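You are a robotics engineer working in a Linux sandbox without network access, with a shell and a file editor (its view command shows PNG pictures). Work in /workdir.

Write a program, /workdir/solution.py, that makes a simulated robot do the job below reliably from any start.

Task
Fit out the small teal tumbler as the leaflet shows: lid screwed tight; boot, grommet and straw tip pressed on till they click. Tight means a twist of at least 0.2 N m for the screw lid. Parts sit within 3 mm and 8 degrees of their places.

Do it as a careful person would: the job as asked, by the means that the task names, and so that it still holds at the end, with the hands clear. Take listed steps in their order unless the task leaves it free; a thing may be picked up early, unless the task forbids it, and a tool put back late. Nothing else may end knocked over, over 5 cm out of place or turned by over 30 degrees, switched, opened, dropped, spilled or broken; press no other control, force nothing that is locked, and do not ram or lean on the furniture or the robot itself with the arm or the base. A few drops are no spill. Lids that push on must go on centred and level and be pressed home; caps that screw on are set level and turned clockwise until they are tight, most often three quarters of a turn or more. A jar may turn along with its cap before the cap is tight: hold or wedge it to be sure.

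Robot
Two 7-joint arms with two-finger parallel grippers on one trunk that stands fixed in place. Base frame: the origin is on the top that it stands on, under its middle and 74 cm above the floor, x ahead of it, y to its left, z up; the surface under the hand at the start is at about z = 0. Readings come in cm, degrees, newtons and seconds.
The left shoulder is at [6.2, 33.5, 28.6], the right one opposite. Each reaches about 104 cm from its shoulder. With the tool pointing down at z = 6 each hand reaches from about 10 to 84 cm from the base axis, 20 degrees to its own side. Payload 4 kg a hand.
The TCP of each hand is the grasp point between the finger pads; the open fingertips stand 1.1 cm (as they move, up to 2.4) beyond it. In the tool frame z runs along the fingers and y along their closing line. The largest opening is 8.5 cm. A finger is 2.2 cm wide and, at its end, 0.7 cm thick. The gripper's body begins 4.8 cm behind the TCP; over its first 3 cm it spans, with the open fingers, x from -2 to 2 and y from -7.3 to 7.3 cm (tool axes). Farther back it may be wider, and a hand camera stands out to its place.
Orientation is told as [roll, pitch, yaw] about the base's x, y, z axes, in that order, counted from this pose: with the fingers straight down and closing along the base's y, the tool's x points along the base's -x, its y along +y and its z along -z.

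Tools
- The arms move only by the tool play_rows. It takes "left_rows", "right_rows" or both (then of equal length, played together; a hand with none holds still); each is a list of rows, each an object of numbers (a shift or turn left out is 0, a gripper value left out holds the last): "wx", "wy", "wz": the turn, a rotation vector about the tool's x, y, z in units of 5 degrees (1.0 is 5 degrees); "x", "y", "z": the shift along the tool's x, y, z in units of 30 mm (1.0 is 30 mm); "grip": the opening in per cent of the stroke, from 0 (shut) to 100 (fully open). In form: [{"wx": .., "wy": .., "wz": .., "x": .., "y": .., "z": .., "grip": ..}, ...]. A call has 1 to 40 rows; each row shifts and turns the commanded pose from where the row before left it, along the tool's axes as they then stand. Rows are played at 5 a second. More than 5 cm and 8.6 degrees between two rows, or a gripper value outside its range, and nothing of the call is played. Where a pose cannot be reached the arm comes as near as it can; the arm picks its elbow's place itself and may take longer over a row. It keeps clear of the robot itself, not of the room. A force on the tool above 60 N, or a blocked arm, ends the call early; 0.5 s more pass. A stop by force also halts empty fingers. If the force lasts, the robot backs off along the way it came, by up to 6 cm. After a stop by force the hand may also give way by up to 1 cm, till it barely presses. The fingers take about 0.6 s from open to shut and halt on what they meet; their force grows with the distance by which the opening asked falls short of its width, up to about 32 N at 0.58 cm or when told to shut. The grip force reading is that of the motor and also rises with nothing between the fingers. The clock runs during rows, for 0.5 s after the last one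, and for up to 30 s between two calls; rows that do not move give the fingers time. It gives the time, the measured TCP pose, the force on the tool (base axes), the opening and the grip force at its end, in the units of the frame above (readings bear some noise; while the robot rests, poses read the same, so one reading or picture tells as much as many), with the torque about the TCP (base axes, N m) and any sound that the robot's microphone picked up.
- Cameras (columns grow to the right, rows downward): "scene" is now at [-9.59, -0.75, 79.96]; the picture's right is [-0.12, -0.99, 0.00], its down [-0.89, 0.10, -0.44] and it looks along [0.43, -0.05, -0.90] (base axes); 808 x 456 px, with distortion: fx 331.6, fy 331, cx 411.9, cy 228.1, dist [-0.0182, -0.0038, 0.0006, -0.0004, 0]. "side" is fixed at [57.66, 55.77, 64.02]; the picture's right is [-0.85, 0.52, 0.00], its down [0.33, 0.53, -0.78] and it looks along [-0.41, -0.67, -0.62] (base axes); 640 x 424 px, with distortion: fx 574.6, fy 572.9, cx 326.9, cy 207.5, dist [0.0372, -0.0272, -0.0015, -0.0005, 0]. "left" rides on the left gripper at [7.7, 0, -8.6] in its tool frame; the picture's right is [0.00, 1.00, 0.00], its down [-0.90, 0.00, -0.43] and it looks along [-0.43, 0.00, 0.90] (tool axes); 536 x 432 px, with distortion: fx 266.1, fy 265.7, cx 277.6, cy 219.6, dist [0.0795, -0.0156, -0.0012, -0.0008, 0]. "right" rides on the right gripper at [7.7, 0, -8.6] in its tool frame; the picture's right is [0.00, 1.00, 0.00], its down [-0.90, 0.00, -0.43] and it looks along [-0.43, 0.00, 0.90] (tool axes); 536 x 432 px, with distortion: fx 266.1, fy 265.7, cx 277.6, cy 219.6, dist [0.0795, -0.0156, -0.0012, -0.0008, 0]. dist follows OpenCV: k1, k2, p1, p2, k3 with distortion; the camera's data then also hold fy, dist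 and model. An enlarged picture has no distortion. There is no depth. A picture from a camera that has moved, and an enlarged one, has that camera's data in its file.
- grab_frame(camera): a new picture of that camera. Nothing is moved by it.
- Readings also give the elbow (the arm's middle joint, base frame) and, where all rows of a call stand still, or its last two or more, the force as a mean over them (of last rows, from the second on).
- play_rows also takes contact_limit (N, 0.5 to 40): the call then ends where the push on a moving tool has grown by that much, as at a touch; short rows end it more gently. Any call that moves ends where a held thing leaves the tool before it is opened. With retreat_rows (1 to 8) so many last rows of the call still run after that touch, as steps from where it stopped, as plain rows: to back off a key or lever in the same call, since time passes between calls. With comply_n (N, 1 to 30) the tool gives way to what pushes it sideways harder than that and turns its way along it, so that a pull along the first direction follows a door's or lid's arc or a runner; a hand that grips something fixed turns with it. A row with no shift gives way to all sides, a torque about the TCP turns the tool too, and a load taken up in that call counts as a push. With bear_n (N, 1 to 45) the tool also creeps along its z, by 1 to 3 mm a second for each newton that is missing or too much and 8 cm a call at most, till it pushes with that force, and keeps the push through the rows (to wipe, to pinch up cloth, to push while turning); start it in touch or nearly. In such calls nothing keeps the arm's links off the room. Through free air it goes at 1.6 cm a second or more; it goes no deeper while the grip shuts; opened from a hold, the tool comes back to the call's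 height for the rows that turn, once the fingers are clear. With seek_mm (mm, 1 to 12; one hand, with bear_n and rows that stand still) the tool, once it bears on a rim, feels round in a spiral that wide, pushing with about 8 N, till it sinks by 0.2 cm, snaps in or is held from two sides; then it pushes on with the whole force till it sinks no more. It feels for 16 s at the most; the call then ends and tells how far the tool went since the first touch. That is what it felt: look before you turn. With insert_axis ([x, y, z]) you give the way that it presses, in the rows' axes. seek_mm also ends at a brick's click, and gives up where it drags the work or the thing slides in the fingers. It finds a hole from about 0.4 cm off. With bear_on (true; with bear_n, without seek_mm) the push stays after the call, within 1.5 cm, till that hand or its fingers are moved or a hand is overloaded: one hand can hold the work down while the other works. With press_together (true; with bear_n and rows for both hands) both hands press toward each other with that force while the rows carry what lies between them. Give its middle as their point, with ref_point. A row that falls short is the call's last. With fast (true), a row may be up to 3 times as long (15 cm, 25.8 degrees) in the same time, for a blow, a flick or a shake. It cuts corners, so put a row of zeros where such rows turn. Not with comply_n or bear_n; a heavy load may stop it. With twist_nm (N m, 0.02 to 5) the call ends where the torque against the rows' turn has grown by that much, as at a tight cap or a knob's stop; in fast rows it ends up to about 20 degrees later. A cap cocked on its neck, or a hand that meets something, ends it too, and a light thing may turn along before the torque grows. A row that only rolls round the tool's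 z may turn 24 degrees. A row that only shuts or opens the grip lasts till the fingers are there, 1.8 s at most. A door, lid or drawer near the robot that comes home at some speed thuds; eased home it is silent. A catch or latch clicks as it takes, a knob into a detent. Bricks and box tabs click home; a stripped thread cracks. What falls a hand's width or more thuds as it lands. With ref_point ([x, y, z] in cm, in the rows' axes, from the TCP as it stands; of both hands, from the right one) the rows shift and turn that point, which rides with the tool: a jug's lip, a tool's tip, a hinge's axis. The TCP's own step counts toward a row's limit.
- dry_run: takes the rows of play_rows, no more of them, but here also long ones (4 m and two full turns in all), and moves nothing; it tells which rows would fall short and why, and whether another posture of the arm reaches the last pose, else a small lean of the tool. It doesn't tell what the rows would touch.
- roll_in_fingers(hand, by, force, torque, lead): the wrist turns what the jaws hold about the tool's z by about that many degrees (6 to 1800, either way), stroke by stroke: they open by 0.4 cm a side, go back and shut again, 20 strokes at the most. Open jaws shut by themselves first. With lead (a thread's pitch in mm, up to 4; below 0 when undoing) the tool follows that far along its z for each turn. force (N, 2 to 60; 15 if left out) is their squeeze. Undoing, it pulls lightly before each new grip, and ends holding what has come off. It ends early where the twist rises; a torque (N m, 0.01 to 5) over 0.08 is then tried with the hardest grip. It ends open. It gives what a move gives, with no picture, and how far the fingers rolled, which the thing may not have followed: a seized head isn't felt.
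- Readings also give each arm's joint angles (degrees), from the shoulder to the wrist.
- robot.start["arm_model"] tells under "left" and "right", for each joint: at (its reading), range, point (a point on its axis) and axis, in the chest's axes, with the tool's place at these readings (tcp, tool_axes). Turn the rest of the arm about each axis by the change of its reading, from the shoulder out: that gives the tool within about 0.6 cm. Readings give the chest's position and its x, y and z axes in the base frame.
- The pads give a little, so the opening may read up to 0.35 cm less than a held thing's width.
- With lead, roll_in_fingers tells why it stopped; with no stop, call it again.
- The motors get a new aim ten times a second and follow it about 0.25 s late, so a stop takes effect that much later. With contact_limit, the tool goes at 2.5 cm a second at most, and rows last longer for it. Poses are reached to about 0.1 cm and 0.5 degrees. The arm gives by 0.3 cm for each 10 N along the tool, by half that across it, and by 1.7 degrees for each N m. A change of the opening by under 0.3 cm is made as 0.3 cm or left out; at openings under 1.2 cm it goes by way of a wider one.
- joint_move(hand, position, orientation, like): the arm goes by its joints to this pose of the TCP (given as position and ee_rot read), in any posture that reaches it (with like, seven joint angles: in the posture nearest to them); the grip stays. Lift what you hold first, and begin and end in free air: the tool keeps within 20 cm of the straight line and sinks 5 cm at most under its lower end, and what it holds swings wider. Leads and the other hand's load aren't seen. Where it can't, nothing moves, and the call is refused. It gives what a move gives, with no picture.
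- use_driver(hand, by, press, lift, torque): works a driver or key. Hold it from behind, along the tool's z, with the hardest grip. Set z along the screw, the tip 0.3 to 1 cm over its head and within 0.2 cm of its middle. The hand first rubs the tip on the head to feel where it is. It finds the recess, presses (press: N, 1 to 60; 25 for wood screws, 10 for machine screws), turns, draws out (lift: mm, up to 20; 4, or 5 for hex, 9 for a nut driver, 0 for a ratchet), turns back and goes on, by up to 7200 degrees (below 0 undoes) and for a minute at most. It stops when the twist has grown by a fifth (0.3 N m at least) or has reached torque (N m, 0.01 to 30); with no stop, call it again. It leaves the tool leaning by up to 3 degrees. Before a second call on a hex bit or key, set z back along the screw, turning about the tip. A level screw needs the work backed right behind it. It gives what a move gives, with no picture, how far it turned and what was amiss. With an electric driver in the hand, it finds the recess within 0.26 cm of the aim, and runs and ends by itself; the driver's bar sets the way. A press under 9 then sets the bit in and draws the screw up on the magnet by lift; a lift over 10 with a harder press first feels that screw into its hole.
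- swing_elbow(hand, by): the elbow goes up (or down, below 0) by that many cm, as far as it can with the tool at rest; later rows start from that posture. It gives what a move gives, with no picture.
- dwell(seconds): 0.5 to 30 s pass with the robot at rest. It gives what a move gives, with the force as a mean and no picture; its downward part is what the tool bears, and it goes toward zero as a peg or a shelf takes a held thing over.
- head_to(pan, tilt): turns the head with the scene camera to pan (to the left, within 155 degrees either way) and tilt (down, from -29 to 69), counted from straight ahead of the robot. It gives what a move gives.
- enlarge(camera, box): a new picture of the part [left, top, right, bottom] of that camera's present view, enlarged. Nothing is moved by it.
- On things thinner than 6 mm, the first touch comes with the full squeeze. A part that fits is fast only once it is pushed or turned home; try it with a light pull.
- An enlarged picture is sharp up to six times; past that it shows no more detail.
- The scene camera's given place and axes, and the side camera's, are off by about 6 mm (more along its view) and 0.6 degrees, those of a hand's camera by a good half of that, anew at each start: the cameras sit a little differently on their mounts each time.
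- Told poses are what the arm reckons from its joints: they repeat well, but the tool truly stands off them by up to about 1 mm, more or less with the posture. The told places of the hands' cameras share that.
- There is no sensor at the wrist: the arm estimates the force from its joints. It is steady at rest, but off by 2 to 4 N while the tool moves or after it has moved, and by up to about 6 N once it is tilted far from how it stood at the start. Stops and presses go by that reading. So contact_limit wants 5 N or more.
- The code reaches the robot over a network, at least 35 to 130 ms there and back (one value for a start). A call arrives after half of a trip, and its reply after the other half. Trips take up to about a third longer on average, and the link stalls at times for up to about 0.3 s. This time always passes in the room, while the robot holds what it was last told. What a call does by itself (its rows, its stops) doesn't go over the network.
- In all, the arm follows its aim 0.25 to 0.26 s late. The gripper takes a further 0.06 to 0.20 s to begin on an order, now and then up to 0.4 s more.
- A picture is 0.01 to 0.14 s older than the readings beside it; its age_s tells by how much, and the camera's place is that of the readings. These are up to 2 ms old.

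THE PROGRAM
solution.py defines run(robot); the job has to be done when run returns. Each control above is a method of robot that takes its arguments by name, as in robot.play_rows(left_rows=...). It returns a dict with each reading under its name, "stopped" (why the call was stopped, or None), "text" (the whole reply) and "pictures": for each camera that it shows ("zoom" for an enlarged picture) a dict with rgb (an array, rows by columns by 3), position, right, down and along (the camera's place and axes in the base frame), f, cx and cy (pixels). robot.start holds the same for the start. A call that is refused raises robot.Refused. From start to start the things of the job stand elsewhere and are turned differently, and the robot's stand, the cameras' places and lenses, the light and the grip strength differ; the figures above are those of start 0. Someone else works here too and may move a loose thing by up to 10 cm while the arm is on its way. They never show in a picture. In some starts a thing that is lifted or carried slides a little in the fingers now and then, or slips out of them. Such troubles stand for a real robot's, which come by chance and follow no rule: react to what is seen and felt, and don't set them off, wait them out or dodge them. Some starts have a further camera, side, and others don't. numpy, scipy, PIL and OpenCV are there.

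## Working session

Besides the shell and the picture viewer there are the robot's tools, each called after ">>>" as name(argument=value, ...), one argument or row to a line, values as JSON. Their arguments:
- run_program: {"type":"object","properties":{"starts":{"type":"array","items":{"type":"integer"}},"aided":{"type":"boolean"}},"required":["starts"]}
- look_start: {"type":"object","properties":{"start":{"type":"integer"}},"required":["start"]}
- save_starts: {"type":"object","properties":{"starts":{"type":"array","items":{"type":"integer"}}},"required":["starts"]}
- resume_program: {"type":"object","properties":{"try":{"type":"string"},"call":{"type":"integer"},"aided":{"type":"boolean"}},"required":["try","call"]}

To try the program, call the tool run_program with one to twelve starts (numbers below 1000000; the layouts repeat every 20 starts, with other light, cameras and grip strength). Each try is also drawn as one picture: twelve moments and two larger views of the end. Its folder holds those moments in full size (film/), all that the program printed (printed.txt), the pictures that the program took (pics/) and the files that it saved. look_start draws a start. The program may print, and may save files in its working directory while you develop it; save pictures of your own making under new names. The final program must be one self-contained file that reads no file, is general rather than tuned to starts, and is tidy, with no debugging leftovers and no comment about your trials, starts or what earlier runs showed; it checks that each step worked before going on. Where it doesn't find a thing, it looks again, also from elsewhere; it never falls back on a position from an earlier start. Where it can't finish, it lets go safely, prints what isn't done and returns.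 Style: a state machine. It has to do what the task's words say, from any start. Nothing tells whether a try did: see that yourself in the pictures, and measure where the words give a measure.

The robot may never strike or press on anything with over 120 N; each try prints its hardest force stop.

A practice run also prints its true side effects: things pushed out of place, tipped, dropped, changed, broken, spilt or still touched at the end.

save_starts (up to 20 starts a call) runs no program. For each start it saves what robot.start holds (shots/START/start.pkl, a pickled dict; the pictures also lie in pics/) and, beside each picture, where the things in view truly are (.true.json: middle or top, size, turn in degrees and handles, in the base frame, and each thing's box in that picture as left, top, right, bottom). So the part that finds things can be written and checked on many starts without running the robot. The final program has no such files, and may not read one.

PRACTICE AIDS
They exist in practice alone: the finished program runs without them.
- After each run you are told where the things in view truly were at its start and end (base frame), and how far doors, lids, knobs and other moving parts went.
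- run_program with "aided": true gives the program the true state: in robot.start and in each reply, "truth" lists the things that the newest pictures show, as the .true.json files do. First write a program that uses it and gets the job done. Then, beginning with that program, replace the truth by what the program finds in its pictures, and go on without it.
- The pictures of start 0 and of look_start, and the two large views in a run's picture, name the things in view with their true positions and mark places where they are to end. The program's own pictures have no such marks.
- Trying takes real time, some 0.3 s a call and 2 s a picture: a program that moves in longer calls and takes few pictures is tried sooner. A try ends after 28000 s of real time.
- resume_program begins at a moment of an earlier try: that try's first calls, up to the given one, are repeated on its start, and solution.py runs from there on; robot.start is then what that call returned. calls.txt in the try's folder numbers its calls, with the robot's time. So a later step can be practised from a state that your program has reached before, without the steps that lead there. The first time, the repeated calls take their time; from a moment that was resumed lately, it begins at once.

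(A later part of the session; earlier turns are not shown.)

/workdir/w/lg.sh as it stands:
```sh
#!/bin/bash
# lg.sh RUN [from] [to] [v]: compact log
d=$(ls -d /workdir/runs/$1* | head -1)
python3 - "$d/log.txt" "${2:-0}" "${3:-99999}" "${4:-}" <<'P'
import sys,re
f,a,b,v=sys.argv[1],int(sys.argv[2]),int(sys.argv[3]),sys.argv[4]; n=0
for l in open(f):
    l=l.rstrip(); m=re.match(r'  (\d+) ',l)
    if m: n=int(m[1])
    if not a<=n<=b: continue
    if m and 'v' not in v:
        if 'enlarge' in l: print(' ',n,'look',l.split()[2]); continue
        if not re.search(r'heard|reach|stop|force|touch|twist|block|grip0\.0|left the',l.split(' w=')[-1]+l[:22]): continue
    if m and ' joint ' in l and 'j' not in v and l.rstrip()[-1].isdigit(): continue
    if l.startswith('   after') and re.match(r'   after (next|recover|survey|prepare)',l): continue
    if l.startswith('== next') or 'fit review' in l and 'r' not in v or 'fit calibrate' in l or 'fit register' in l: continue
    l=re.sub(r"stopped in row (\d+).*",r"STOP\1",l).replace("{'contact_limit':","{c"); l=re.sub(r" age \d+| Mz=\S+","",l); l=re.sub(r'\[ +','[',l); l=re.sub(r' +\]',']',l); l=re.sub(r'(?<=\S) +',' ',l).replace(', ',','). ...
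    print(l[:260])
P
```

```bash
cd /workdir; cat src/60_plans.py; cat dev/harness.py
```

```text
# --------------------------------------------------------------------------- planning

SPINS = np.arange(0., 360., 15.)
HANDLE_HEADING = 235.       # toward the robot, where it keeps out of a steadying hand's way
HOVER = 4.5                 # the height from which a part is lined up
REGRIP_COST = 12.           # of putting a part down to take it anew
STROKE_ANGLE = 240.         # of one turn of the wrist on the lid


def tightness(gap, least, wanted):
    """A cost that grows as a gap shrinks from wanted to least, and forbids less."""
    return np.where(gap < least, np.inf, 3 * np.maximum(0, (wanted - gap) / (wanted - least)) ** 2)


def best_way(arm, runs, costs, solids, travel=1 / 300):
    """The cheapest of some runs of tool poses: its index, first joints and cost."""
    index = np.flatnonzero(np.isfinite(costs))
    if not len(index):
        return None, None, np.inf
    joints, cost = arm.postures(runs[index], solids)
    cost = cost + costs[index] + travel * np.abs(joints - arm.joints).max(1)
    best = np.argmin(cost)
    return index[best], joints[best], cost[best]


def plan_look(room, arms, point, heights, part=None):
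    """The arm, joints and tool pose for a look down on a point, with the part in plain view."""
    solids = room.solids()
    leans = np.concatenate([np.eye(4)[None], turn('z', SPINS[::3]) @ turn('y', 25)])
    tools = shift(*point) @ pairs(pairs(leans, shift(z=heights)), turn('z', SPINS[::2])) @ HANG
    costs = tightness(gap_to_solids(place_balls(tools, hand_balls(STROKE)), solids + room.trunk()), 1.5, 4.)
    costs += between(tools[:, :3, 2], -UP) / 15 + norm(tools[:, :3, 3] - point, axis=1) / 4
    if part:
        marks = carry(part.pose, part.hull[::len(part.hull) // 25])
        sights = (tools @ arms[0].mount)[:, None, :3, 3] - marks
        rays = marks + np.geomspace(0.04, 0.9, 12)[:, None, None, None] * sights
        costs += 12 * np.any([solid.distance(rays) < 0 for solid in room.solids([part])], (0, 1)).mean(1)
    ways = [(arm, *best_way(arm, tools[:, None], costs, solids)) for arm in arms]
    arm, index, joints, cost = min(ways, key=lambda way: way[3])
    if not np.isfinite(cost):
        raise Trouble('no hand can look there')
    return arm, joints, tools[index]


def headings(room, part):
    """The turns about the vertical at which the part may go on, and their costs."""
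    if part.name == 'handle':
        return SPINS, (wrap(SPINS - HANDLE_HEADING) / 45) ** 2
    if part.name == 'daisy':
        return azimuth(room.named['handle'].pose[:3, 0]) + SPINS[::4], np.zeros(6)
    return SPINS, np.zeros(len(SPINS))


def socket(room, part):
    """The pose of the part's place, and the height above it at which the part enters."""
    if part.name == 'boot':
        return shift(*room.free_spot(4.5, [part])), 0.5
    place = shift(*room.named['boot'].pose[:3, 3]) @ shift(z=part.seat)
    return place, max(other.heights(other.pose).max() for other in room.fitted()) - place[2, 3]


def plan_place(room, arm, part, grasp, hold, place, entry):
    """How an arm that holds the part so can put it on: hovering pose, joints and cost."""
    solids = room.solids(room.fitted() + [part])
    spins, costs = headings(room, part)
    seated = place @ turn('z', spins)
    runs = shift(z=[entry + HOVER, 0.]) @ (seated @ inv(hold))[:, None]
    gap = gap_to_solids(place_balls(runs, hand_balls(grasp.opening)), solids + room.trunk()).min(1)
    if part.name == 'handle':
        gap = np.minimum(gap, gap_to_solids(place_balls(seated, part.balls), solids))
    index, joints, cost = best_way(arm, runs, costs + tightness(gap, 0.3, 2.), solids)
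    return (None, None, cost) if index is None else (runs[index, 0], joints, cost)


def ways_to_take(room, arms, part):
    """Every free way to take the part where it lies, cheapest first."""
    neighbours = room.stack() if room.placed else [part]
    if part.name == 'handle' and part.in_holder():
        neighbours.append(room.post)
    solids = room.solids(neighbours)
    near = [solid for solid in solids + room.trunk() if solid.distance(part.middle()) < 40]
    surface = np.column_stack([part.hull, np.zeros(len(part.hull))])[::len(part.hull) // 150 + 1]
    ways = []
    for pose in (part.pose @ flip for flip in part.ways_up()):
        for grasp in part.grasps:
            lean = between((pose @ grasp.tools)[:, :3, 2], -UP)
            index = np.flatnonzero(lean < 62)
            if not len(index):
                continue
            grips, wide = grasp.tools[index], hand_balls(grasp.opening)
            back = fingertip(grasp.opening) + 1.5 - carry(inv(grips), surface[:, :3])[..., 2].min(1)
            runs = (pose @ grips)[:, None] @ shift(z=-np.outer(back, [1, .5, .2, 0]))
            gap = np.minimum(gap_to_solids(place_balls(runs, wide), near).min(1),
                             gap_to_solids(place_balls(runs[:, -1], hand_balls(grasp.width)), near))
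            costs = grasp.costs[index] + 6 * ~grasp.fits[index] + (lean[index] / 30) ** 2 + tightness(gap, 0.05, 1.)
            costs[gap_to_balls(place_balls(grips, wide), surface) < 0.1] = np.inf
            free = np.flatnonzero(np.isfinite(costs))
            for arm in arms if len(free) else ():
                joints, cost = arm.postures(runs[free][:, ::3], solids)
                cost = cost + costs[free] + np.abs(joints - arm.joints).max(1) / 300
                ways += [SimpleNamespace(arm=arm, grasp=grasp, pose=pose, grip=grips[k], fits=grasp.fits[index[k]],
                                         start=runs[k, 0], joints=q, cost=c)
                         for k, q, c in zip(free, joints, cost) if c < 40]
    return sorted(ways, key=lambda way: way.cost)


def plan_pick(room, arms, part, doubts):
    """The best way to take the part so that it can go on, at once or by a change of hands.

    doubts lists the ways that have failed."""
    place, entry = socket(room, part)
    best, least = None, np.inf
    for way in ways_to_take(room, arms, part)[:120]:
        if way.cost >= least - 0.3:
            break
        hold = inv(way.grip)
        cost = way.cost + 3 * sum(norm(way.start - other.start) < 1.5 for other in doubts)
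        if way.fits:
            cost += min(plan_place(room, way.arm, part, way.grasp, hold, place, entry)[2], REGRIP_COST + 6)
        elif best is None or best.fits or cost + 1 < best.cost:
            takes = ways_to_take_over(room, way.arm, part, way.grasp, hold)
            cost += min([take.cost for take in takes] + [REGRIP_COST])
        else:
            continue
        if cost < least:
            best, least = way, cost
    return best


def ways_to_take_over(room, giver, part, held_by, hold):
    """The grasps by which the other hand can take the part from the giver and put it on."""
    place, entry = socket(room, part)
    hands = [place_balls(inv(hold), hand_balls(opening)) for opening in (held_by.width, held_by.opening)]
    ways = []
    for flip in part.ways_up():
        for grasp in (grasp for grasp in part.grasps if grasp.fits.any()):
            grips = grasp.tools[grasp.fits]
            runs = (flip @ grips)[:, None] @ shift(z=[-3., -1.5, 0.])
            shut = place_balls(flip @ grips, hand_balls(grasp.width))
            gap = np.min([gap_to_balls(place_balls(runs, hand_balls(grasp.opening)), hands[0]).min(1),
                          gap_to_balls(shut, hands[0]), gap_to_balls(shut, hands[1])], 0)
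            costs = grasp.costs[grasp.fits] + tightness(gap, 0.05, 0.8)
            ways += [SimpleNamespace(grasp=grasp, flip=flip, grip=grip, cost=cost)
                     for grip, cost in zip(grips, costs) if np.isfinite(cost)]
    ways = sorted(ways, key=lambda way: way.cost)[:12]
    for way in ways:
        way.cost += plan_place(room, giver.other, part, way.grasp, inv(way.grip), place, entry)[2]
    return sorted((way for way in ways if np.isfinite(way.cost)), key=lambda way: way.cost)


def plan_meeting(room, giver, standoff):
    """Where two hands can meet over the table, and how the second one takes the part."""
    taker, part, solids = giver.other, giver.part, room.solids()
    chance = np.random.default_rng(2)
    poses = shift(*chance.uniform((27, -12, 14), (40, 12, 32), (5000, 3)).T)
    poses[:, :3, :3] = Rotation.from_quat(chance.normal(size=(5000, 4))).as_matrix()
    poses = poses @ shift(*-part.centre)
    plans = []
    for way in ways_to_take_over(room, giver, part, giver.grasp, giver.hold)[:6]:
        runs = {giver: poses[:, None] @ inv(giver.hold) @ shift(z=[0., -6.]),
                taker: poses[:, None] @ way.flip @ way.grip @ shift(z=[-standoff, 0.])}
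        likely = np.flatnonzero(np.all([(run[:, 0, 2, 2] < 0.2) & (run[:, 0, 1, 2] * SIDES[arm.side] < 0.1)
                                        for arm, run in runs.items()], 0))
        cost = way.cost + poses[likely, 2, 3] / 15 + between(runs[taker][likely, 0, :3, 2], -UP) / 60
        joints = {}
        for arm, run in runs.items():
            joints[arm], more = arm.postures(run[likely], solids)
            cost = cost + more + np.abs(joints[arm] - arm.joints).max(1) / 300
        for k in np.argsort(cost)[:20]:
            hands = [place_balls(runs[arm][likely[k]], arm.tool_balls(None if arm is giver else STROKE)) for arm in runs]
            links = [link_balls(arm.side, joints[arm][k]) for arm in runs]
            gap = min(*(gap_to_solids(hand, solids + room.trunk()).min() for hand in hands),
                      gap_to_balls(*links) - 2, *(gap_to_balls(hands[i], links[1 - i]).min() - 2 for i in (0, 1)))
            plans.append(SimpleNamespace(way=way, cost=cost[k] + tightness(gap, 2., 5.),
                                         poses={arm: runs[arm][likely[k], 0] for arm in runs},
                                         joints={arm: joints[arm][k] for arm in runs}))
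    plan = min(plans, key=lambda plan: plan.cost, default=None)
    return plan if plan and np.isfinite(plan.cost) else None


def plan_lay(room, arm):
    """How the held part can be put down at a free place, as upright as it will rest: joints and tool poses."""
    part, solids = arm.part, room.solids()
    tools = pairs(turn('z', SPINS), turn('y', np.arange(-60., 61., 6.))) @ HANG
    held = carry(tools @ arm.hold, part.hull[::len(part.hull) // 300 + 1])
    hands = place_balls(tools, hand_balls(arm.grasp.opening))
    bottom = held[..., 2].min(1)
    lowest = np.minimum(bottom, np.min(hands[..., 2] - hands[..., 3], 1) - 0.15)
    tilt = between((tools @ arm.hold)[:, :3, 2], UP)
    unrest = np.min([np.abs(tilt - abs(rest)) for rest, _ in part.rests], 0)
    costs = 6 * (bottom - lowest) + unrest / 5 + tilt / 20 + between(tools[:, :3, 2], -UP) / 40
    spot = room.free_spot(min(part.radius, 6.) + 5, [], (30., 10. * SIDES[arm.side]))
    tools = shift(*(spot - np.column_stack([held[..., :2].mean(1), lowest])).T) @ tools
    runs = shift(z=[4., -0.2]) @ tools[:, None]
    gap = gap_to_solids(place_balls(shift(z=2.) @ tools, arm.tool_balls()), solids + room.trunk())
    index, joints, _ = best_way(arm, runs, costs + tightness(gap, 0.5, 2.), solids)
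    if index is None:
        raise Trouble('there is no place to put it down')
    return joints, runs[index]


def lid_grips(room, sweep):
    """Runs of tool poses that come down on the lid and turn it clockwise, and their gaps."""
    lid = room.named['lid']
    grips = shift(*lid.pose[:3, 3]) @ turn('z', SPINS) @ shift(z=0.6 + fingertip(lid.grasps[0].width)) @ HANG
    runs = grips[:, None] @ np.concatenate([shift(z=[-3.5]), turn('z', np.linspace(0, sweep, int(sweep / 40) + 2))])
    solids = room.solids(room.fitted() + [lid]) + room.trunk()
    return runs, gap_to_solids(place_balls(runs, hand_balls(lid.grasps[0].opening)), solids).min(1)


def plan_turn(room, arms, sweep):
    """The arm, joints and tool pose from which the lid can be turned that far."""
    runs, gap = lid_grips(room, sweep)
    solids = room.solids(room.fitted())
    ways = [(arm, *best_way(arm, runs, tightness(gap, 0.5, 2.), solids)) for arm in arms]
    arm, index, joints, cost = min(ways, key=lambda way: way[3])
    return (arm, joints, runs[index, 0]) if np.isfinite(cost) else None


def plan_tightening(room, arms, sweep):
    """One hand round the tumbler's body and the other on its lid, clear of each other."""
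    lid, handle = room.named['lid'], room.named['handle']
    solids = room.solids(room.fitted() + [lid])
    clasps = pairs(pairs(shift(z=[5.5, 7., 8.5]), turn('z', np.arange(-110., 111., 10.))), turn('y', [55., 62., 70., 80.]))
    clasps = shift(*room.named['boot'].pose[:3, 3]) @ pairs(clasps, turn('z', [0., 180.])) @ HANG @ shift(z=-0.9)
    clasps = clasps[:, None] @ shift(z=[-7., -3.5, 0.])
    hands = place_balls(clasps, hand_balls(7.8))
    costs = tightness(gap_to_solids(hands, solids + room.trunk() + handle.solids()[1:]).min(1), 0.6, 2.5)
    costs += tightness(gap_to_solids(hands[:, -1], [solid for part in (room.named['boot'], handle, lid)
                                                    for solid in part.solids()]), 0.3, 1.)
    free = np.flatnonzero(np.isfinite(costs))
    twists, gap = lid_grips(room, sweep)
    turning = place_balls(twists, hand_balls(lid.grasps[0].opening))
    plans = []
    for holder in arms if len(free) else ():
        joints, cost = holder.postures(clasps[free], solids)
        twist_joints, twist_cost = holder.other.postures(twists, solids)
        links = link_balls(holder.other.side, twist_joints)
        for k in np.argsort(cost + costs[free])[:25]:
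            body = np.concatenate([hands[free[k], -1], link_balls(holder.side, joints[k])])
            between_arms = np.minimum(gap_to_balls(turning, body).min(1), gap_to_balls(links, body) - 2)
            total = cost[k] + costs[free[k]] + twist_cost + tightness(gap, 0.5, 2.) + tightness(between_arms, 0.8, 3.)
            j = np.argmin(total)
            plans.append(SimpleNamespace(holder=holder, clasp=clasps[free[k]], clasp_joints=joints[k],
                                         twist=twists[j], twist_joints=twist_joints[j], cost=total[j]))
    plan = min(plans, key=lambda plan: plan.cost, default=None)
    return plan if plan and np.isfinite(plan.cost) else None




# ======================================================================= dev harness
import time as _time, traceback as _tb, sys as _sys, pickle as _pk, zlib as _z
np.set_printoptions(precision=2, suppress=True, linewidth=220)
_LOG = open('log.txt', 'w'); _T = {}; _J = []; _N = [0]; _LAST = {}
_NAME = dict(boot='silicone boot', tumbler='small teal tumbler', handle='ring handle', seal='seal ring', lid='screw lid', grommet='straw grommet', straw='drinking straw', daisy='daisy topper', tip='straw tip')
def _log(*a): print(*a, file=_LOG, flush=True)
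_print = print
def print(*a, **k):
    if k: return _print(*a, **k)
    _log('!!', *a); _print(f'[{_N[0]}]', *a)
def _tr():
    names = dict.fromkeys([_NAME[_J[0].part.name], 'small teal tumbler'])
    return ' '.join(f"T{_T[n]['centre']}/{_T[n]['tilt']}" for n in names if n in _T and _T[n]['n'] == _N[0])
_RESUME = None; _STOP = None
def _table(job): return [job, job.link, job.room, *job.arms, *job.room.fixtures, *job.room.parts]
def _snap(job, name):
    objs = _table(job); ids = {id(o): k for k, o in enumerate(objs)}
    ids.update({id(g): ('g', i, k) for i, p in enumerate(job.room.parts) for k, g in enumerate(p.grasps)})
    class P(_pk.Pickler):
        def persistent_id(self, o):
            if isinstance(o, type) and globals().get(o.__name__) is o and o is not SimpleNamespace: return ('c', o.__name__)
            if isinstance(o, State): return ('s', o.name)
            return ids.get(id(o))
    def dyn(o):
        if isinstance(o, Thing): return {k: v for k, v in vars(o).items() if k in ('pose', 'fitted', 'home')}
        if o is job.link: return dict(clicks=o.clicks, readings={k: v for k, v in o.readings.items() if k != 'pictures'})
        return {k: v for k, v in vars(o).items() if not (o is job.room and k in ('parts', 'named', 'boards', 'post', 'leaflet', 'fixtures'))}
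    with open(f'state_{_N[0]:04d}_{name}.pkl', 'wb') as f: P(f).dump((_N[0], [dyn(o) for o in objs]))
def _restore(job, blob):
    import io; objs = _table(job)
    class U(_pk.Unpickler):
        def persistent_load(self, k):
            if isinstance(k, int): return objs[k]
            return globals()[k[1]] if k[0] == 'c' else State[k[1]] if k[0] == 's' else job.room.parts[k[1]].grasps[min(k[2], len(job.room.parts[k[1]].grasps) - 1)]
    _N[0], ds = U(io.BytesIO(blob)).load()
    for o, d in zip(objs, ds): vars(o).update(d)
_call = Link.call
def _c(self, control, **kw):
    r = _call(self, control, **kw); _N[0] += 1; _LAST['r'] = r
    for t in r.get('truth') or []:
        o = _T.get(t['name'])
        if o and t['name'] in _NAME.values() and norm(np.subtract(o['centre'], t['centre'])) > 1 and _J[0].part.name not in [k for k, v in _NAME.items() if v == t['name']]:
            _log('   MOVED', t['name'], o['centre'], t['centre'], t['tilt'])
        _T[t['name']] = dict(t, n=_N[0])
    h = kw.get('hand') or ('left' if 'left_rows' in kw else 'right' if 'right_rows' in kw else None)
    ex = [l for l in r['text'].split('\n') if l and not l.startswith(('time', 'left_', 'right_', 'chest', 'head pan', 'left joints', 'right joints', 'stopped'))]
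    if h:
        o = {k: v for k, v in kw.items() if 'rows' not in k and k not in ('hand', 'position', 'orientation', 'like')}
        rows = kw.get(h + '_rows'); g = f"grip{rows[0]['grip']*.085:.1f}" if rows and 'grip' in rows[0] else f'n{len(rows)}' if rows else 'joint'
        _log(f"  {_N[0]} {h[0]} {g} t={r['time']} p={r[h+'_position']} r={r[h+'_ee_rot']} F={r[h+'_force']} Mz={r[h+'_moment'][2]} w={r[h+'_opening']} {_tr()} {o or ''} {r['stopped'] or ''}", *ex)
    else: _log(f"  {_N[0]} {control} {kw.get('camera','')} {kw.get('box','')}")
    return r
Link.call = _c
def _err(part, pose):
    t = _T.get(_NAME[part.name])
    if not t or pose is None: return f'{part.name}: ' + ('none' if pose is None else f'{part.middle(pose)} tilt {between(pose[:3,2],UP):.0f}')
    return f"{part.name} at {part.middle(pose)} err {part.middle(pose)-t['centre']} tilt {between(pose[:3,2],UP):.1f}/{t['tilt']} age {_N[0]-t['n']}"
_pol = Fit.polish; _FITS = []
def _p(self):
    _pol(self); f = _sys._getframe(1); name = f.f_code.co_name
    if name == 'refit': f = f.f_back; name = f.f_code.co_name + ':' + _sys._getframe(1).f_locals['thing'].name
    if not name.startswith(('<list', '<genexpr>:x', 'find', 'see_handle', 'aim_bow')): _log(f'     fit {name} score {self.score:.2f} shown {self.shown:.2f} step {self.step[:3]} {np.degrees(self.step[3:])}'); _draw(self, name)
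    return self
Fit.polish = _p
def _draw(fit, name):
    for v in fit.views:
        if not hasattr(v, 'im'): v.im = v.rgb.astype(np.uint8)[..., ::-1].copy(); v.k = 0
        P, px, _, w = v.outline(fit.bodies_in(v), 5 / v.scale(fit.axes[:3, 3])); s = v.shows(P, fit.screens)
        for q in px[s]: cv2.circle(v.im, (int(round(q[0])), int(round(q[1]))), 1, ((0, 0, 255), (0, 255, 0), (255, 80, 0), (0, 220, 255))[v.k % 4], -1)
        v.k += 1; cv2.imwrite(f'fit_{v.n:04d}.jpg', v.im)
_look = Camera.look
def _l(self, *a, **k):
    v = _look(self, *a, **k); v.n = _N[0]
    _pk.dump(dict(camera=v.camera, cast=self.cast, f=v.focal, middle=v.middle, truth=dict(_T), fitted=[p.name for p in _J[0].room.fitted()], rgb=None, tools={a.side: (a.pose, a.opening, a.hold if a.part else None) for a in _J[0].arms},
                  poses={t.name + str(i) * (t.name == 'board'): t.pose for i, t in enumerate(_J[0].room.fixtures + _J[0].room.parts)}), open(f'view_{v.n:04d}.pkl', 'wb'))
    return v
Camera.look = _l
_lf = Room.look_for
def _f(self, part, views, *a, **k):
    f = _lf(self, part, views, *a, **k); _log('     look_for', f'{f.merit:.2f} ' + _err(part, f.pose) if f else part.name + ' nothing')
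    if f: _draw(f, '')
    return f
Room.look_for = _f
def _wrap(name):
    f = getattr(Job, name)
    def g(self, *a):
        if _STOP and eval(_STOP): return State.END
        t = _time.process_time(); _log(f'== {name} {self.part.name} [{_N[0]}]')
        if not a: _snap(self, name)
        try: return f(self, *a)
        finally:
            arm = self.arm; _log(f'   after {name} cpu {_time.process_time()-t:.1f}:', _err(self.part, arm.pose @ arm.hold if arm.part else self.part.pose))
    setattr(Job, name, g)
for _s in State:
    if _s is not State.END: _wrap(_s.name.lower())
_sp = Job.see_place
def _spl(self, *a):
    _sp(self, *a); arm = self.arm; top = self.room.fitted()[-1]
    _log('     held', _err(self.part, arm.pose @ arm.hold), '| top', _err(top, top.pose))
Job.see_place = _spl
def run(robot):
    job = Job(robot); _J.append(job)
    if _RESUME: _restore(job, _z.decompress(__import__('base64').b64decode(_RESUME)))
    try: job.run()
    except Exception: _log(_tb.format_exc()); _print(_tb.format_exc()[-600:])
    _print(f'cpu {_time.process_time():.0f}')
```

```bash
cd /workdir; w/lg.sh 023_start108 440 632 | cut -c1-200 | head -120
```

```text
  441 look left
     fit <genexpr> score 0.62 shown 0.95 step [-0.14 0.12 -0.01] [-3.76 -1.22 0.73]
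     fit <genexpr> score 0.75 shown 0.95 step [0.04 0.13 -0.24] [-5.47 0.21 0.09]
     fit see_cup score 0.73 shown 0.36 step [-0.15 0.04 0.01] [0. -0. 1.35]
     fit see_lean score 0.69 shown 0.36 step [0. -0.01 0.] [1.5 3.8 0.]
     held daisy at [22.99 1.16 24.29] err [-0.11 0.06 0.09] tilt 5.5/6 | top straw at [22.74 1.14 10.09] err [-0.26 0.14 -0.01] tilt 1.6/0
  443 look left
     fit <genexpr> score 0.69 shown 0.94 step [0.02 0.02 0.] [0.06 0.08 -0.]
     fit <genexpr> score 0.69 shown 0.94 step [0.01 0.02 0.01] [0.08 0. 0.01]
     fit see_cup score 0.78 shown 0.31 step [-0.01 0.01 0.01] [0. -0. 0.18]
     fit see_lean score 0.79 shown 0.16 step [0. -0.03 -0.] [0.15 -2.31 0.]
     held daisy at [22.91 1.07 20.8] err [-0.09 0.07 0.1] tilt 0.2/0 | top straw at [22.88 1.13 10.09] err [-0.12 0.13 -0.01] tilt 1.0/0
   after line_up cpu 0.7: daisy at [22.91 1.07 20.8] err [-0.09 0.07 0.1] tilt 0.2/0
== insert daisy [443]
  447 l n9 t=720.6 p=[22.78,0.98,20.91] r=[-5.4,-0.2,16.4] F=[-0.9,-0.8,0.4] w=3.52 T[22.9,0.9,19.3]/0 T[23.0,1.0,6.8]/0 {c 6.0} STOP6
  450 l n7 t=726.0 p=[22.96,1.19,16.84] r=[-5.4,-0.2,16.4] F=[0.1,1.8,1.3] w=3.52 T[23.0,1.1,15.3]/0 T[23.0,1.0,6.8]/0 {c 6.0} STOP5
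  451 l n5 t=727.4 p=[22.97,1.21,16.84] r=[-5.5,-0.2,16.4] F=[-0.4,0.8,1.1] w=3.52 T[23.0,1.1,15.3]/0 T[23.0,1.0,6.8]/0 {c 6.0} STOP3
   after insert cpu 0.0: daisy at [22.9 1.12 15.25] err [-0.1 0.02 -0.05] tilt 0.0/0
== check daisy [453]
  455 look left
     fit see_cup score 0.69 shown 0.72 step [0.01 -0.07 0.] [-0.02 -0.02 5.3]
     fit <genexpr>:daisy score 0.66 shown 0.86 step [-0.01 0.06 0.2] [-0. 0.04 -5.41]
     fit <genexpr>:daisy score 0.67 shown 0.86 step [-0. 0.07 0.17] [0.24 0.14 -5.36]
!! daisy: no petal points along the handle
   after check cpu 0.5: daisy at [22.91 1.05 15.25] err [-0.09 -0.05 -0.05] tilt 0.0/0
== check daisy [455]
  457 look left
     fit see_cup score 0.65 shown 0.73 step [0. -0.01 0.] [-0.02 -0.02 -0.04]
     fit <genexpr>:daisy score 0.57 shown 0.86 step [-0.02 0.06 0.19] [-0.02 0.03 -5.41]
     fit <genexpr>:daisy score 0.57 shown 0.86 step [-0.01 0.07 0.18] [0.22 0.18 -5.34]
!! daisy: no petal points along the handle
   after check cpu 0.5: daisy at [22.9 1.1 15.44] err [-0.1 0. 0.14] tilt 0.0/0
== pick daisy [457]
  461 look left
     fit pick:daisy score 0.74 shown 0.85 step [0.04 -0.05 -0.01] [-0. 0. 0.08]
  464 l grip0.0 t=743.9 p=[22.91,1.06,17.36] r=[0.2,0.0,76.5] F=[0.6,-1.2,1.1] w=3.52 T[22.9,1.1,15.3]/3 T[23.0,1.0,6.8]/0
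   after pick cpu 0.2: daisy at [22.96 1.04 22.8] err [0.06 -0.06 0.1] tilt 0.0/3
== line_up daisy [465]
  469 look left
     fit <genexpr> score 0.72 shown 0.94 step [0. 0.18 0.] [-2.29 0.31 0.16]
     fit <genexpr> score 0.72 shown 0.94 step [0. 0.18 0.] [-2.68 0.34 0.06]
     fit see_cup score 0.69 shown 0.36 step [-0.02 0.03 0.] [0. -0. -1.14]
     fit see_lean score 0.78 shown 0.36 step [0. -0.01 0.] [-2.77 1.34 0.]
     held daisy at [22.85 1.15 23.99] err [-0.15 0.05 0.09] tilt 2.0/2 | top straw at [22.79 0.89 10.1] err [-0.21 -0.01 -0.] tilt 2.2/2
  471 look left
     fit <genexpr> score 0.68 shown 0.94 step [-0.04 -0.01 -0.] [-0.17 -0.2 -0.09]
     fit <genexpr> score 0.67 shown 0.94 step [-0.03 -0.01 -0.02] [-0.19 -0.11 -0.1]
     fit see_cup score 0.74 shown 0.29 step [0.05 0.02 0.01] [0. -0. 0.09]
     fit see_lean score 0.73 shown 0.14 step [0. -0.01 0.] [0.05 -0.7 0.]
     held daisy at [22.92 1.22 20.73] err [-0.08 0.02 0.13] tilt 0.4/1 | top straw at [22.89 0.9 10.1] err [-0.11 0. -0.] tilt 2.1/2
   after line_up cpu 0.6: daisy at [22.92 1.22 20.73] err [-0.08 0.02 0.13] tilt 0.4/1
== insert daisy [471]
  477 l n7 t=764.3 p=[22.95,1.03,17.29] r=[-2.5,-0.2,23.6] F=[0.1,0.3,2.6] w=3.52 T[23.0,1.0,15.3]/0 T[23.0,1.0,6.8]/0 {c 6.0} STOP6
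  478 l n5 t=765.5 p=[22.95,1.01,17.29] r=[-2.5,-0.2,23.6] F=[0.0,-1.1,3.0] w=3.52 T[23.0,1.0,15.3]/0 T[23.0,1.0,6.8]/0 {c 6.0} STOP3
   after insert cpu 0.0: daisy at [22.95 1.09 15.25] err [-0.05 -0.01 -0.05] tilt 0.0/0
== check daisy [480]
  482 look left
     fit see_cup score 0.75 shown 0.80 step [-0.03 -0.07 0.01] [-0. -0.03 -5.32]
     fit <genexpr>:daisy score 0.70 shown 0.85 step [0.03 0.01 0.19] [-0.05 0.01 5.57]
     fit <genexpr>:daisy score 0.70 shown 0.85 step [0.05 0.03 0.14] [0.05 -0.07 5.55]
!! daisy: no petal points along the handle
   after check cpu 0.5: daisy at [22.92 1.02 15.25] err [-0.08 -0.08 -0.05] tilt 0.0/0
== check daisy [482]
  484 look left
     fit see_cup score 0.74 shown 0.81 step [-0.04 0.02 0.01] [-0.01 -0.03 -0.07]
     fit <genexpr>:daisy score 0.70 shown 0.85 step [0.04 0.02 0.2] [-0.06 0. 5.68]
     fit <genexpr>:daisy score 0.71 shown 0.85 step [0.05 0.03 0.15] [0.01 -0.11 5.67]
!! daisy: no petal points along the handle
   after check cpu 0.5: daisy at [22.92 1.05 15.45] err [-0.08 -0.05 0.15] tilt 0.1/0
== pick daisy [484]
  493 look right
     fit pick:daisy score 0.62 shown 0.88 step [0.27 -0.05 -0.01] [-0. -0. -0.17]
  496 r grip0.0 t=796.6 p=[23.2,0.99,17.13] r=[0.1,0.1,143.4] F=[-1.0,0.8,-0.4] w=3.52 T[23.0,1.1,15.3]/1 T[23.0,1.0,6.8]/0
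   after pick cpu 0.3: daisy at [23.16 1.01 22.8] err [0.16 -0.09 0.1] tilt 0.1/1
== line_up daisy [497]
  500 look right
     fit <genexpr> score 0.65 shown 1.00 step [-0.06 0. 0.01] [-0.87 1.02 0.22]
     fit <genexpr> score 0.74 shown 0.99 step [-0.2 -0.01 0.19] [-0.81 -0.21 0.23]
     fit see_cup score 0.61 shown 0.39 step [0.19 0.01 -0.] [0.01 -0.01 -0.17]
     fit see_lean score 0.53 shown 0.37 step [0. 0. -0.] [0.51 1.04 -0.]
     held daisy at [22.79 1.14 23.85] err [-0.01 0.04 -0.05] tilt 0.8/1 | top straw at [22.94 0.9 10.1] err [-0.06 -0. -0.] tilt 1.9/1
  502 look right
     fit <genexpr> score 0.75 shown 1.00 step [-0. 0.01 -0.01] [-0. -0.18 0.01]
     fit <genexpr> score 0.74 shown 1.00 step [0.02 0.01 -0.03] [-0. 0.02 0.02]
     fit see_cup score 0.63 shown 0.37 step [-0.03 -0. -0.] [0.01 -0.01 0.01]
     fit see_lean score 0.69 shown 0.13 step [0.01 0.01 -0.] [-2.22 -1.39 -0.]
     held daisy at [23.09 1.11 20.7] err [-0.01 0.11 -0.1] tilt 0.8/1 | top straw at [23.01 0.76 10.1] err [0.01 -0.14 0.] tilt 3.8/1
   after line_up cpu 0.7: daisy at [23.09 1.11 20.7] err [-0.01 0.11 -0.1] tilt 0.8/1
== insert daisy [502]
  506 r n9 t=809.6 p=[23.11,1.34,21.3] r=[0.0,0.1,137.2] F=[-1.5,-0.2,1.7] w=3.52 T[23.0,1.4,19.4]/1 T[23.0,1.0,6.8]/0 {c 6.0} STOP6
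  507 r n6 t=810.9 p=[23.14,1.25,21.23] r=[0.0,0.1,137.2] F=[-1.1,-0.6,1.8] w=3.52 T[23.0,1.3,19.4]/1 T[23.0,1.0,6.8]/0 {c 6.0} STOP3
  511 r n9 t=815.8 p=[23.22,1.15,21.22] r=[0.0,-0.2,137.0] F=[-1.0,0.0,0.8] w=3.52 T[23.1,1.2,19.4]/1 T[23.0,1.0,6.8]/0 {c 6.0} STOP6
  512 r n5 t=817.1 p=[23.21,1.17,21.2] r=[0.1,-0.2,137.0] F=[-0.6,-0.4,1.1] w=3.52 T[23.1,1.3,19.4]/1 T[23.0,1.0,6.8]/0 {c 6.0} STOP3
  516 r n9 t=821.9 p=[23.09,1.38,21.4] r=[-0.2,0.2,136.9] F=[-1.3,-1.0,1.0] w=3.52 T[22.9,1.5,19.5]/1 T[23.0,1.0,6.8]/0 {c 6.0} STOP6
  517 r n6 t=823.1 p=[23.09,1.42,21.4] r=[-0.2,0.2,136.9] F=[-1.3,0.1,1.6] w=3.52 T[22.9,1.5,19.5]/1 T[23.0,1.0,6.8]/0 {c 6.0} STOP3
  523 r n7 t=832.4 p=[23.11,0.81,17.12] r=[0.2,-0.2,137.4] F=[0.1,-0.6,0.2] w=3.52 T[23.0,0.9,15.3]/1 T[23.0,1.0,6.8]/0 {c 6.0} STOP6
  524 r n4 t=833.6 p=[23.12,0.83,17.12] r=[0.1,-0.2,136.9] F=[-0.8,-0.7,-0.9] w=3.52 T[23.0,0.9,15.3]/1 T[23.0,1.0,6.8]/0 {c 6.0} STOP3
   after insert cpu 0.0: daisy at [23.04 1.04 15.25] err [0.04 0.14 -0.05] tilt 0.0/0
== check daisy [526]
  528 look right
     fit see_cup score 0.79 shown 0.83 step [-0. 0. -0.] [0.02 -0.02 0.28]
     fit <genexpr>:daisy score 0.68 shown 0.86 step [-0.05 -0.07 -0.09] [0.16 0.12 -0.28]
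     fit <genexpr>:daisy score 0.67 shown 0.86 step [-0.04 -0.1 -0.02] [-0.04 0.64 -0.07]
   after check cpu 0.5: daisy at [23.04 1.05 15.25] err [0.04 0.15 -0.05] tilt 0.0/0
== inspect tip [528]
  538 look left
     look_for 0.86 tip at [20.19 -25.06 3.95] err [-0.01 -0.06 0.05] tilt 0.2/0
  539 look left
     look_for 0.89 tip at [20.25 -25.06 4.08] err [0.05 -0.06 0.18] tilt 0.3/0
     fit settled:tip score 0.54 shown 0.84 step [-0.05 -0.03 0.] [-0. 0. 0.]
     fit settled:tip score 0.95 shown 1.00 step [0. -0. 0.] [-0.01 -0. 0.]
   after inspect cpu 2.1: tip at [20.17 -25.07 3.91] err [-0.03 -0.07 0.01] tilt 0.0/0
== pick tip [539]
  542 look left
     fit pick:tip score 0.95 shown 1.00 step [-0.02 -0.03 0.] [-0. -0. 0.]
  545 l grip0.0 t=871.9 p=[20.15,-25.05,5.91] r=[0.1,0.0,180.0] F=[1.2,-0.6,1.7] w=1.27 T[20.2,-25.0,3.9]/0 T[23.0,1.0,6.8]/0
   after pick cpu 0.5: tip at [20.18 -25.15 7.88] err [-0.12 -0.15 -0.02] tilt 0.0/0
== line_up tip [546]
  550 look left
     fit <genexpr> score 0.93 shown 0.86 step [-0.06 -0.02 -0.] [0.08 0.28 0.01]
```

```bash
cd /workdir; ls runs | tail -8; ls runs/023_start108* | grep -v -E '^(fit_|view_|state_)'; cat w/fm.py w/vw.py w/st.py w/ed.py w/stat.py
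```

```text
022_start115
022_start116
023_start104
023_start105
023_start108
023_start111
023_start115
023_start116
calls.txt
film
film.png
log.txt
pics
printed.txt
solution.py
import sys,cv2,glob,numpy as np
# fm.py cols W run:ids ...   montage of fit overlays (prefix p for raw pictures)
cols,W=int(sys.argv[1]),int(sys.argv[2]); ims=[]
for a in sys.argv[3:]:
    run,ids=a.split(':'); d=sorted(glob.glob(f'runs/{run}*'))[0]
    for i in ids.split(','):
        if i.startswith('f'): f=sorted(glob.glob(f'{d}/film/*'))[int(i[1:])]
        elif i.startswith('p'): f=sorted(glob.glob(f'{d}/pics/*_zoom.*g')+glob.glob(f'{d}/pics/*zoom*.png'),key=lambda s:s)[[int(x[-8:-4]) for x in sorted(glob.glob(d+'/view_*.pkl'))].index(int(i[1:]))]
        else: f=f'{d}/fit_{int(i):04d}.jpg'
        im=cv2.imread(f); im=cv2.resize(im,(W,int(im.shape[0]*W/im.shape[1])),interpolation=cv2.INTER_AREA)
        cv2.putText(im,f'{run}:{i}',(4,14),0,.45,(255,255,0),1); ims.append(im)
H=max(i.shape[0] for i in ims); ims=[np.pad(i,((0,H-i.shape[0]),(0,0),(0,0))) for i in ims]
while len(ims)%cols: ims.append(ims[0]*0)
cv2.imwrite('w/m.png',np.vstack([np.hstack(ims[k:k+cols]) for k in range(0,len(ims),cols)]))
import glob,pickle,sys,os,json,cv2,numpy as np
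for _f in sorted(glob.glob('/workdir/src/[0-6]*.py')): exec(compile(open(_f).read(),_f,'exec'))
np.set_printoptions(precision=2,suppress=True,linewidth=200)
NAME=dict(boot='silicone boot',tumbler='small teal tumbler',handle='ring handle',seal='seal ring',lid='screw lid',grommet='straw grommet',straw='drinking straw',daisy='daisy topper',tip='straw tip')
def rundir(r): return sorted(glob.glob(f'/workdir/runs/{r}*'))[0]
def load(r,n):
    d=rundir(r); ids=sorted(int(x[-8:-4]) for x in glob.glob(d+'/view_*.pkl'))
    pics=sorted(glob.glob(d+'/pics/*_zoom.png'),key=lambda s:int(os.path.basename(s).split('_')[0]))
    D=pickle.load(open(f'{d}/view_{n:04d}.pkl','rb')); rgb=cv2.imread(pics[ids.index(n)-len(ids)])[...,::-1]
    scr=[b for p,o,h in D['tools'].values() for b in moved(finger_blocks(o),p)] if D['camera'][2,3]<70 else []
    v=View(dict(rgb=rgb,f=D['f'],cx=D['middle'][0],cy=D['middle'][1]),D['camera'],D['cast'],scr); v.im=rgb[...,::-1].copy(); v.k=0
    room=Room()
    for i,t in enumerate(room.fixtures+room.parts): t.pose=D['poses'][t.name+str(i)*(t.name=='board')]
    for p in room.parts: p.fitted=p.name in D.get('fitted',())
    return v,room,D
def draw(v,bodies,screens=()):
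    P,px,_,w=v.outline(bodies,5/v.scale(bodies[0].pose[:3,3])); s=v.shows(P,list(screens))
    for q in px[s]: cv2.circle(v.im,(int(round(q[0])),int(round(q[1]))),1,((0,0,255),(0,255,0),(255,80,0),(0,220,255))[v.k%4],-1)
    v.k+=1
def show(vs,cols=3,W=480):
    ims=[getattr(v,'im',v) for v in vs]; ims=[cv2.resize(i,(W,int(i.shape[0]*W/i.shape[1])),interpolation=cv2.INTER_AREA) for i in ims]
    H=max(i.shape[0] for i in ims); ims=[np.pad(i,((0,H-i.shape[0]),(0,0),(0,0))) for i in ims]
    while len(ims)%cols: ims.append(ims[0]*0)
    cv2.imwrite('/workdir/w/m.png',np.vstack([np.hstack(ims[k:k+cols]) for k in range(0,len(ims),cols)]))
def err(part,pose,D):
    t=D['truth'].get(NAME[part.name])
    return f"{part.name} err {part.middle(pose)-t['centre']} tilt {between(pose[:3,2],UP):.0f}/{t['tilt']}" if t else f'{part.name} {part.middle(pose)}'
import glob,pickle,io,time,sys,numpy as np
for _f in sorted(glob.glob('/workdir/src/[0-7]*.py')): exec(compile(open(_f).read(),_f,'exec'))
np.set_printoptions(legacy="1.25",precision=2,suppress=True,linewidth=200)
def state(r,n):
    f=sorted(glob.glob(f'/workdir/runs/{r}*/state_{n:04d}_*.pkl'),key=__import__('os').path.getmtime)[-1]
    start={f'{s}_{k}':[0,0,0] for s in SIDES for k in('position','ee_rot')}
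    job=Job(SimpleNamespace(start=start)); objs=[job, job.link, job.room, *job.arms, *job.room.fixtures, *job.room.parts]
    class U(pickle.Unpickler):
        def persistent_load(self,k):
            if isinstance(k,int): return objs[k]
            return globals()[k[1]] if k[0]=='c' else State[k[1]] if k[0]=='s' else job.room.parts[k[1]].grasps[min(k[2],len(job.room.parts[k[1]].grasps)-1)]
    for o,d in zip(objs,U(open(f,'rb')).load()[1]): vars(o).update(d)
    return job
def put(arm,q):
    T=forward(arm.side,q)[2]; R=arm.link.readings; s=arm.side
    R[s+'_joint angles']=q; R[s+'_position']=T[:3,3]; R[s+'_ee_rot']=Rotation.from_matrix((T@HANG)[:3,:3]).as_euler('xyz',degrees=True); arm.aim=T
def sub(f,a,b,c=1):
    f='/workdir/'+f if '/' in f else [x for x in __import__('glob').glob(f'/workdir/src/{f}*')][0]
    s=open(f).read(); assert s.count(a)>=1,('MISSING',f,a); assert c==0 or s.count(a)==1,('MANY',f,a); open(f,'w').write(s.replace(a,b))
def cut(f,a,b,new):
    import glob; f=glob.glob(f'/workdir/src/{f}*')[0]; s=open(f).read(); i=s.index(a); j=s.index(b,i) if b else len(s); open(f,'w').write(s[:i]+new+s[j:])
import sys,glob,re,collections
for d in sorted(sum((glob.glob(f'/workdir/runs/{a}*') for a in sys.argv[1:]),[])):
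    L=open(d+'/log.txt').read(); out=[]
    st=[(m[1],m[2],int(m[3]),m.start()) for m in re.finditer(r'^== (\w+) (\w+) \[(\d+)\]',L,re.M)]
    for a,b in zip(st,st[1:]):
        seg=L[a[3]:b[3]]
        if a[0]=='insert': out.append(f"{a[1][:3]}:{b[2]-a[2]}/{seg.count('stopped in')}")
        if a[0] in('press','straighten','lay_down'): out.append(a[0][:3].upper())
    print(d.split('/')[-1],' '.join(out))
```

```bash
cd /workdir; python3 w/fm.py 3 520 023_start108:455,482,528,443,471,502; cat runs/023_start108/printed.txt | tail -30; ls runs/023_start115/ | grep fit_ | tail -30
```

```text
[455] daisy: no petal points along the handle
[457] daisy: no petal points along the handle
[482] daisy: no petal points along the handle
[484] daisy: no petal points along the handle
[632] The tumbler is fitted out.
cpu 77
fit_0345.jpg
fit_0347.jpg
fit_0366.jpg
fit_0381.jpg
fit_0386.jpg
fit_0389.jpg
fit_0397.jpg
fit_0399.jpg
fit_0410.jpg
fit_0415.jpg
fit_0416.jpg
fit_0425.jpg
fit_0433.jpg
fit_0435.jpg
fit_0446.jpg
fit_0450.jpg
fit_0451.jpg
fit_0454.jpg
fit_0462.jpg
fit_0464.jpg
fit_0480.jpg
fit_0484.jpg
fit_0491.jpg
fit_0500.jpg
fit_0504.jpg
fit_0511.jpg
fit_0520.jpg
fit_0525.jpg
fit_0532.jpg
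fit_0541.jpg
```

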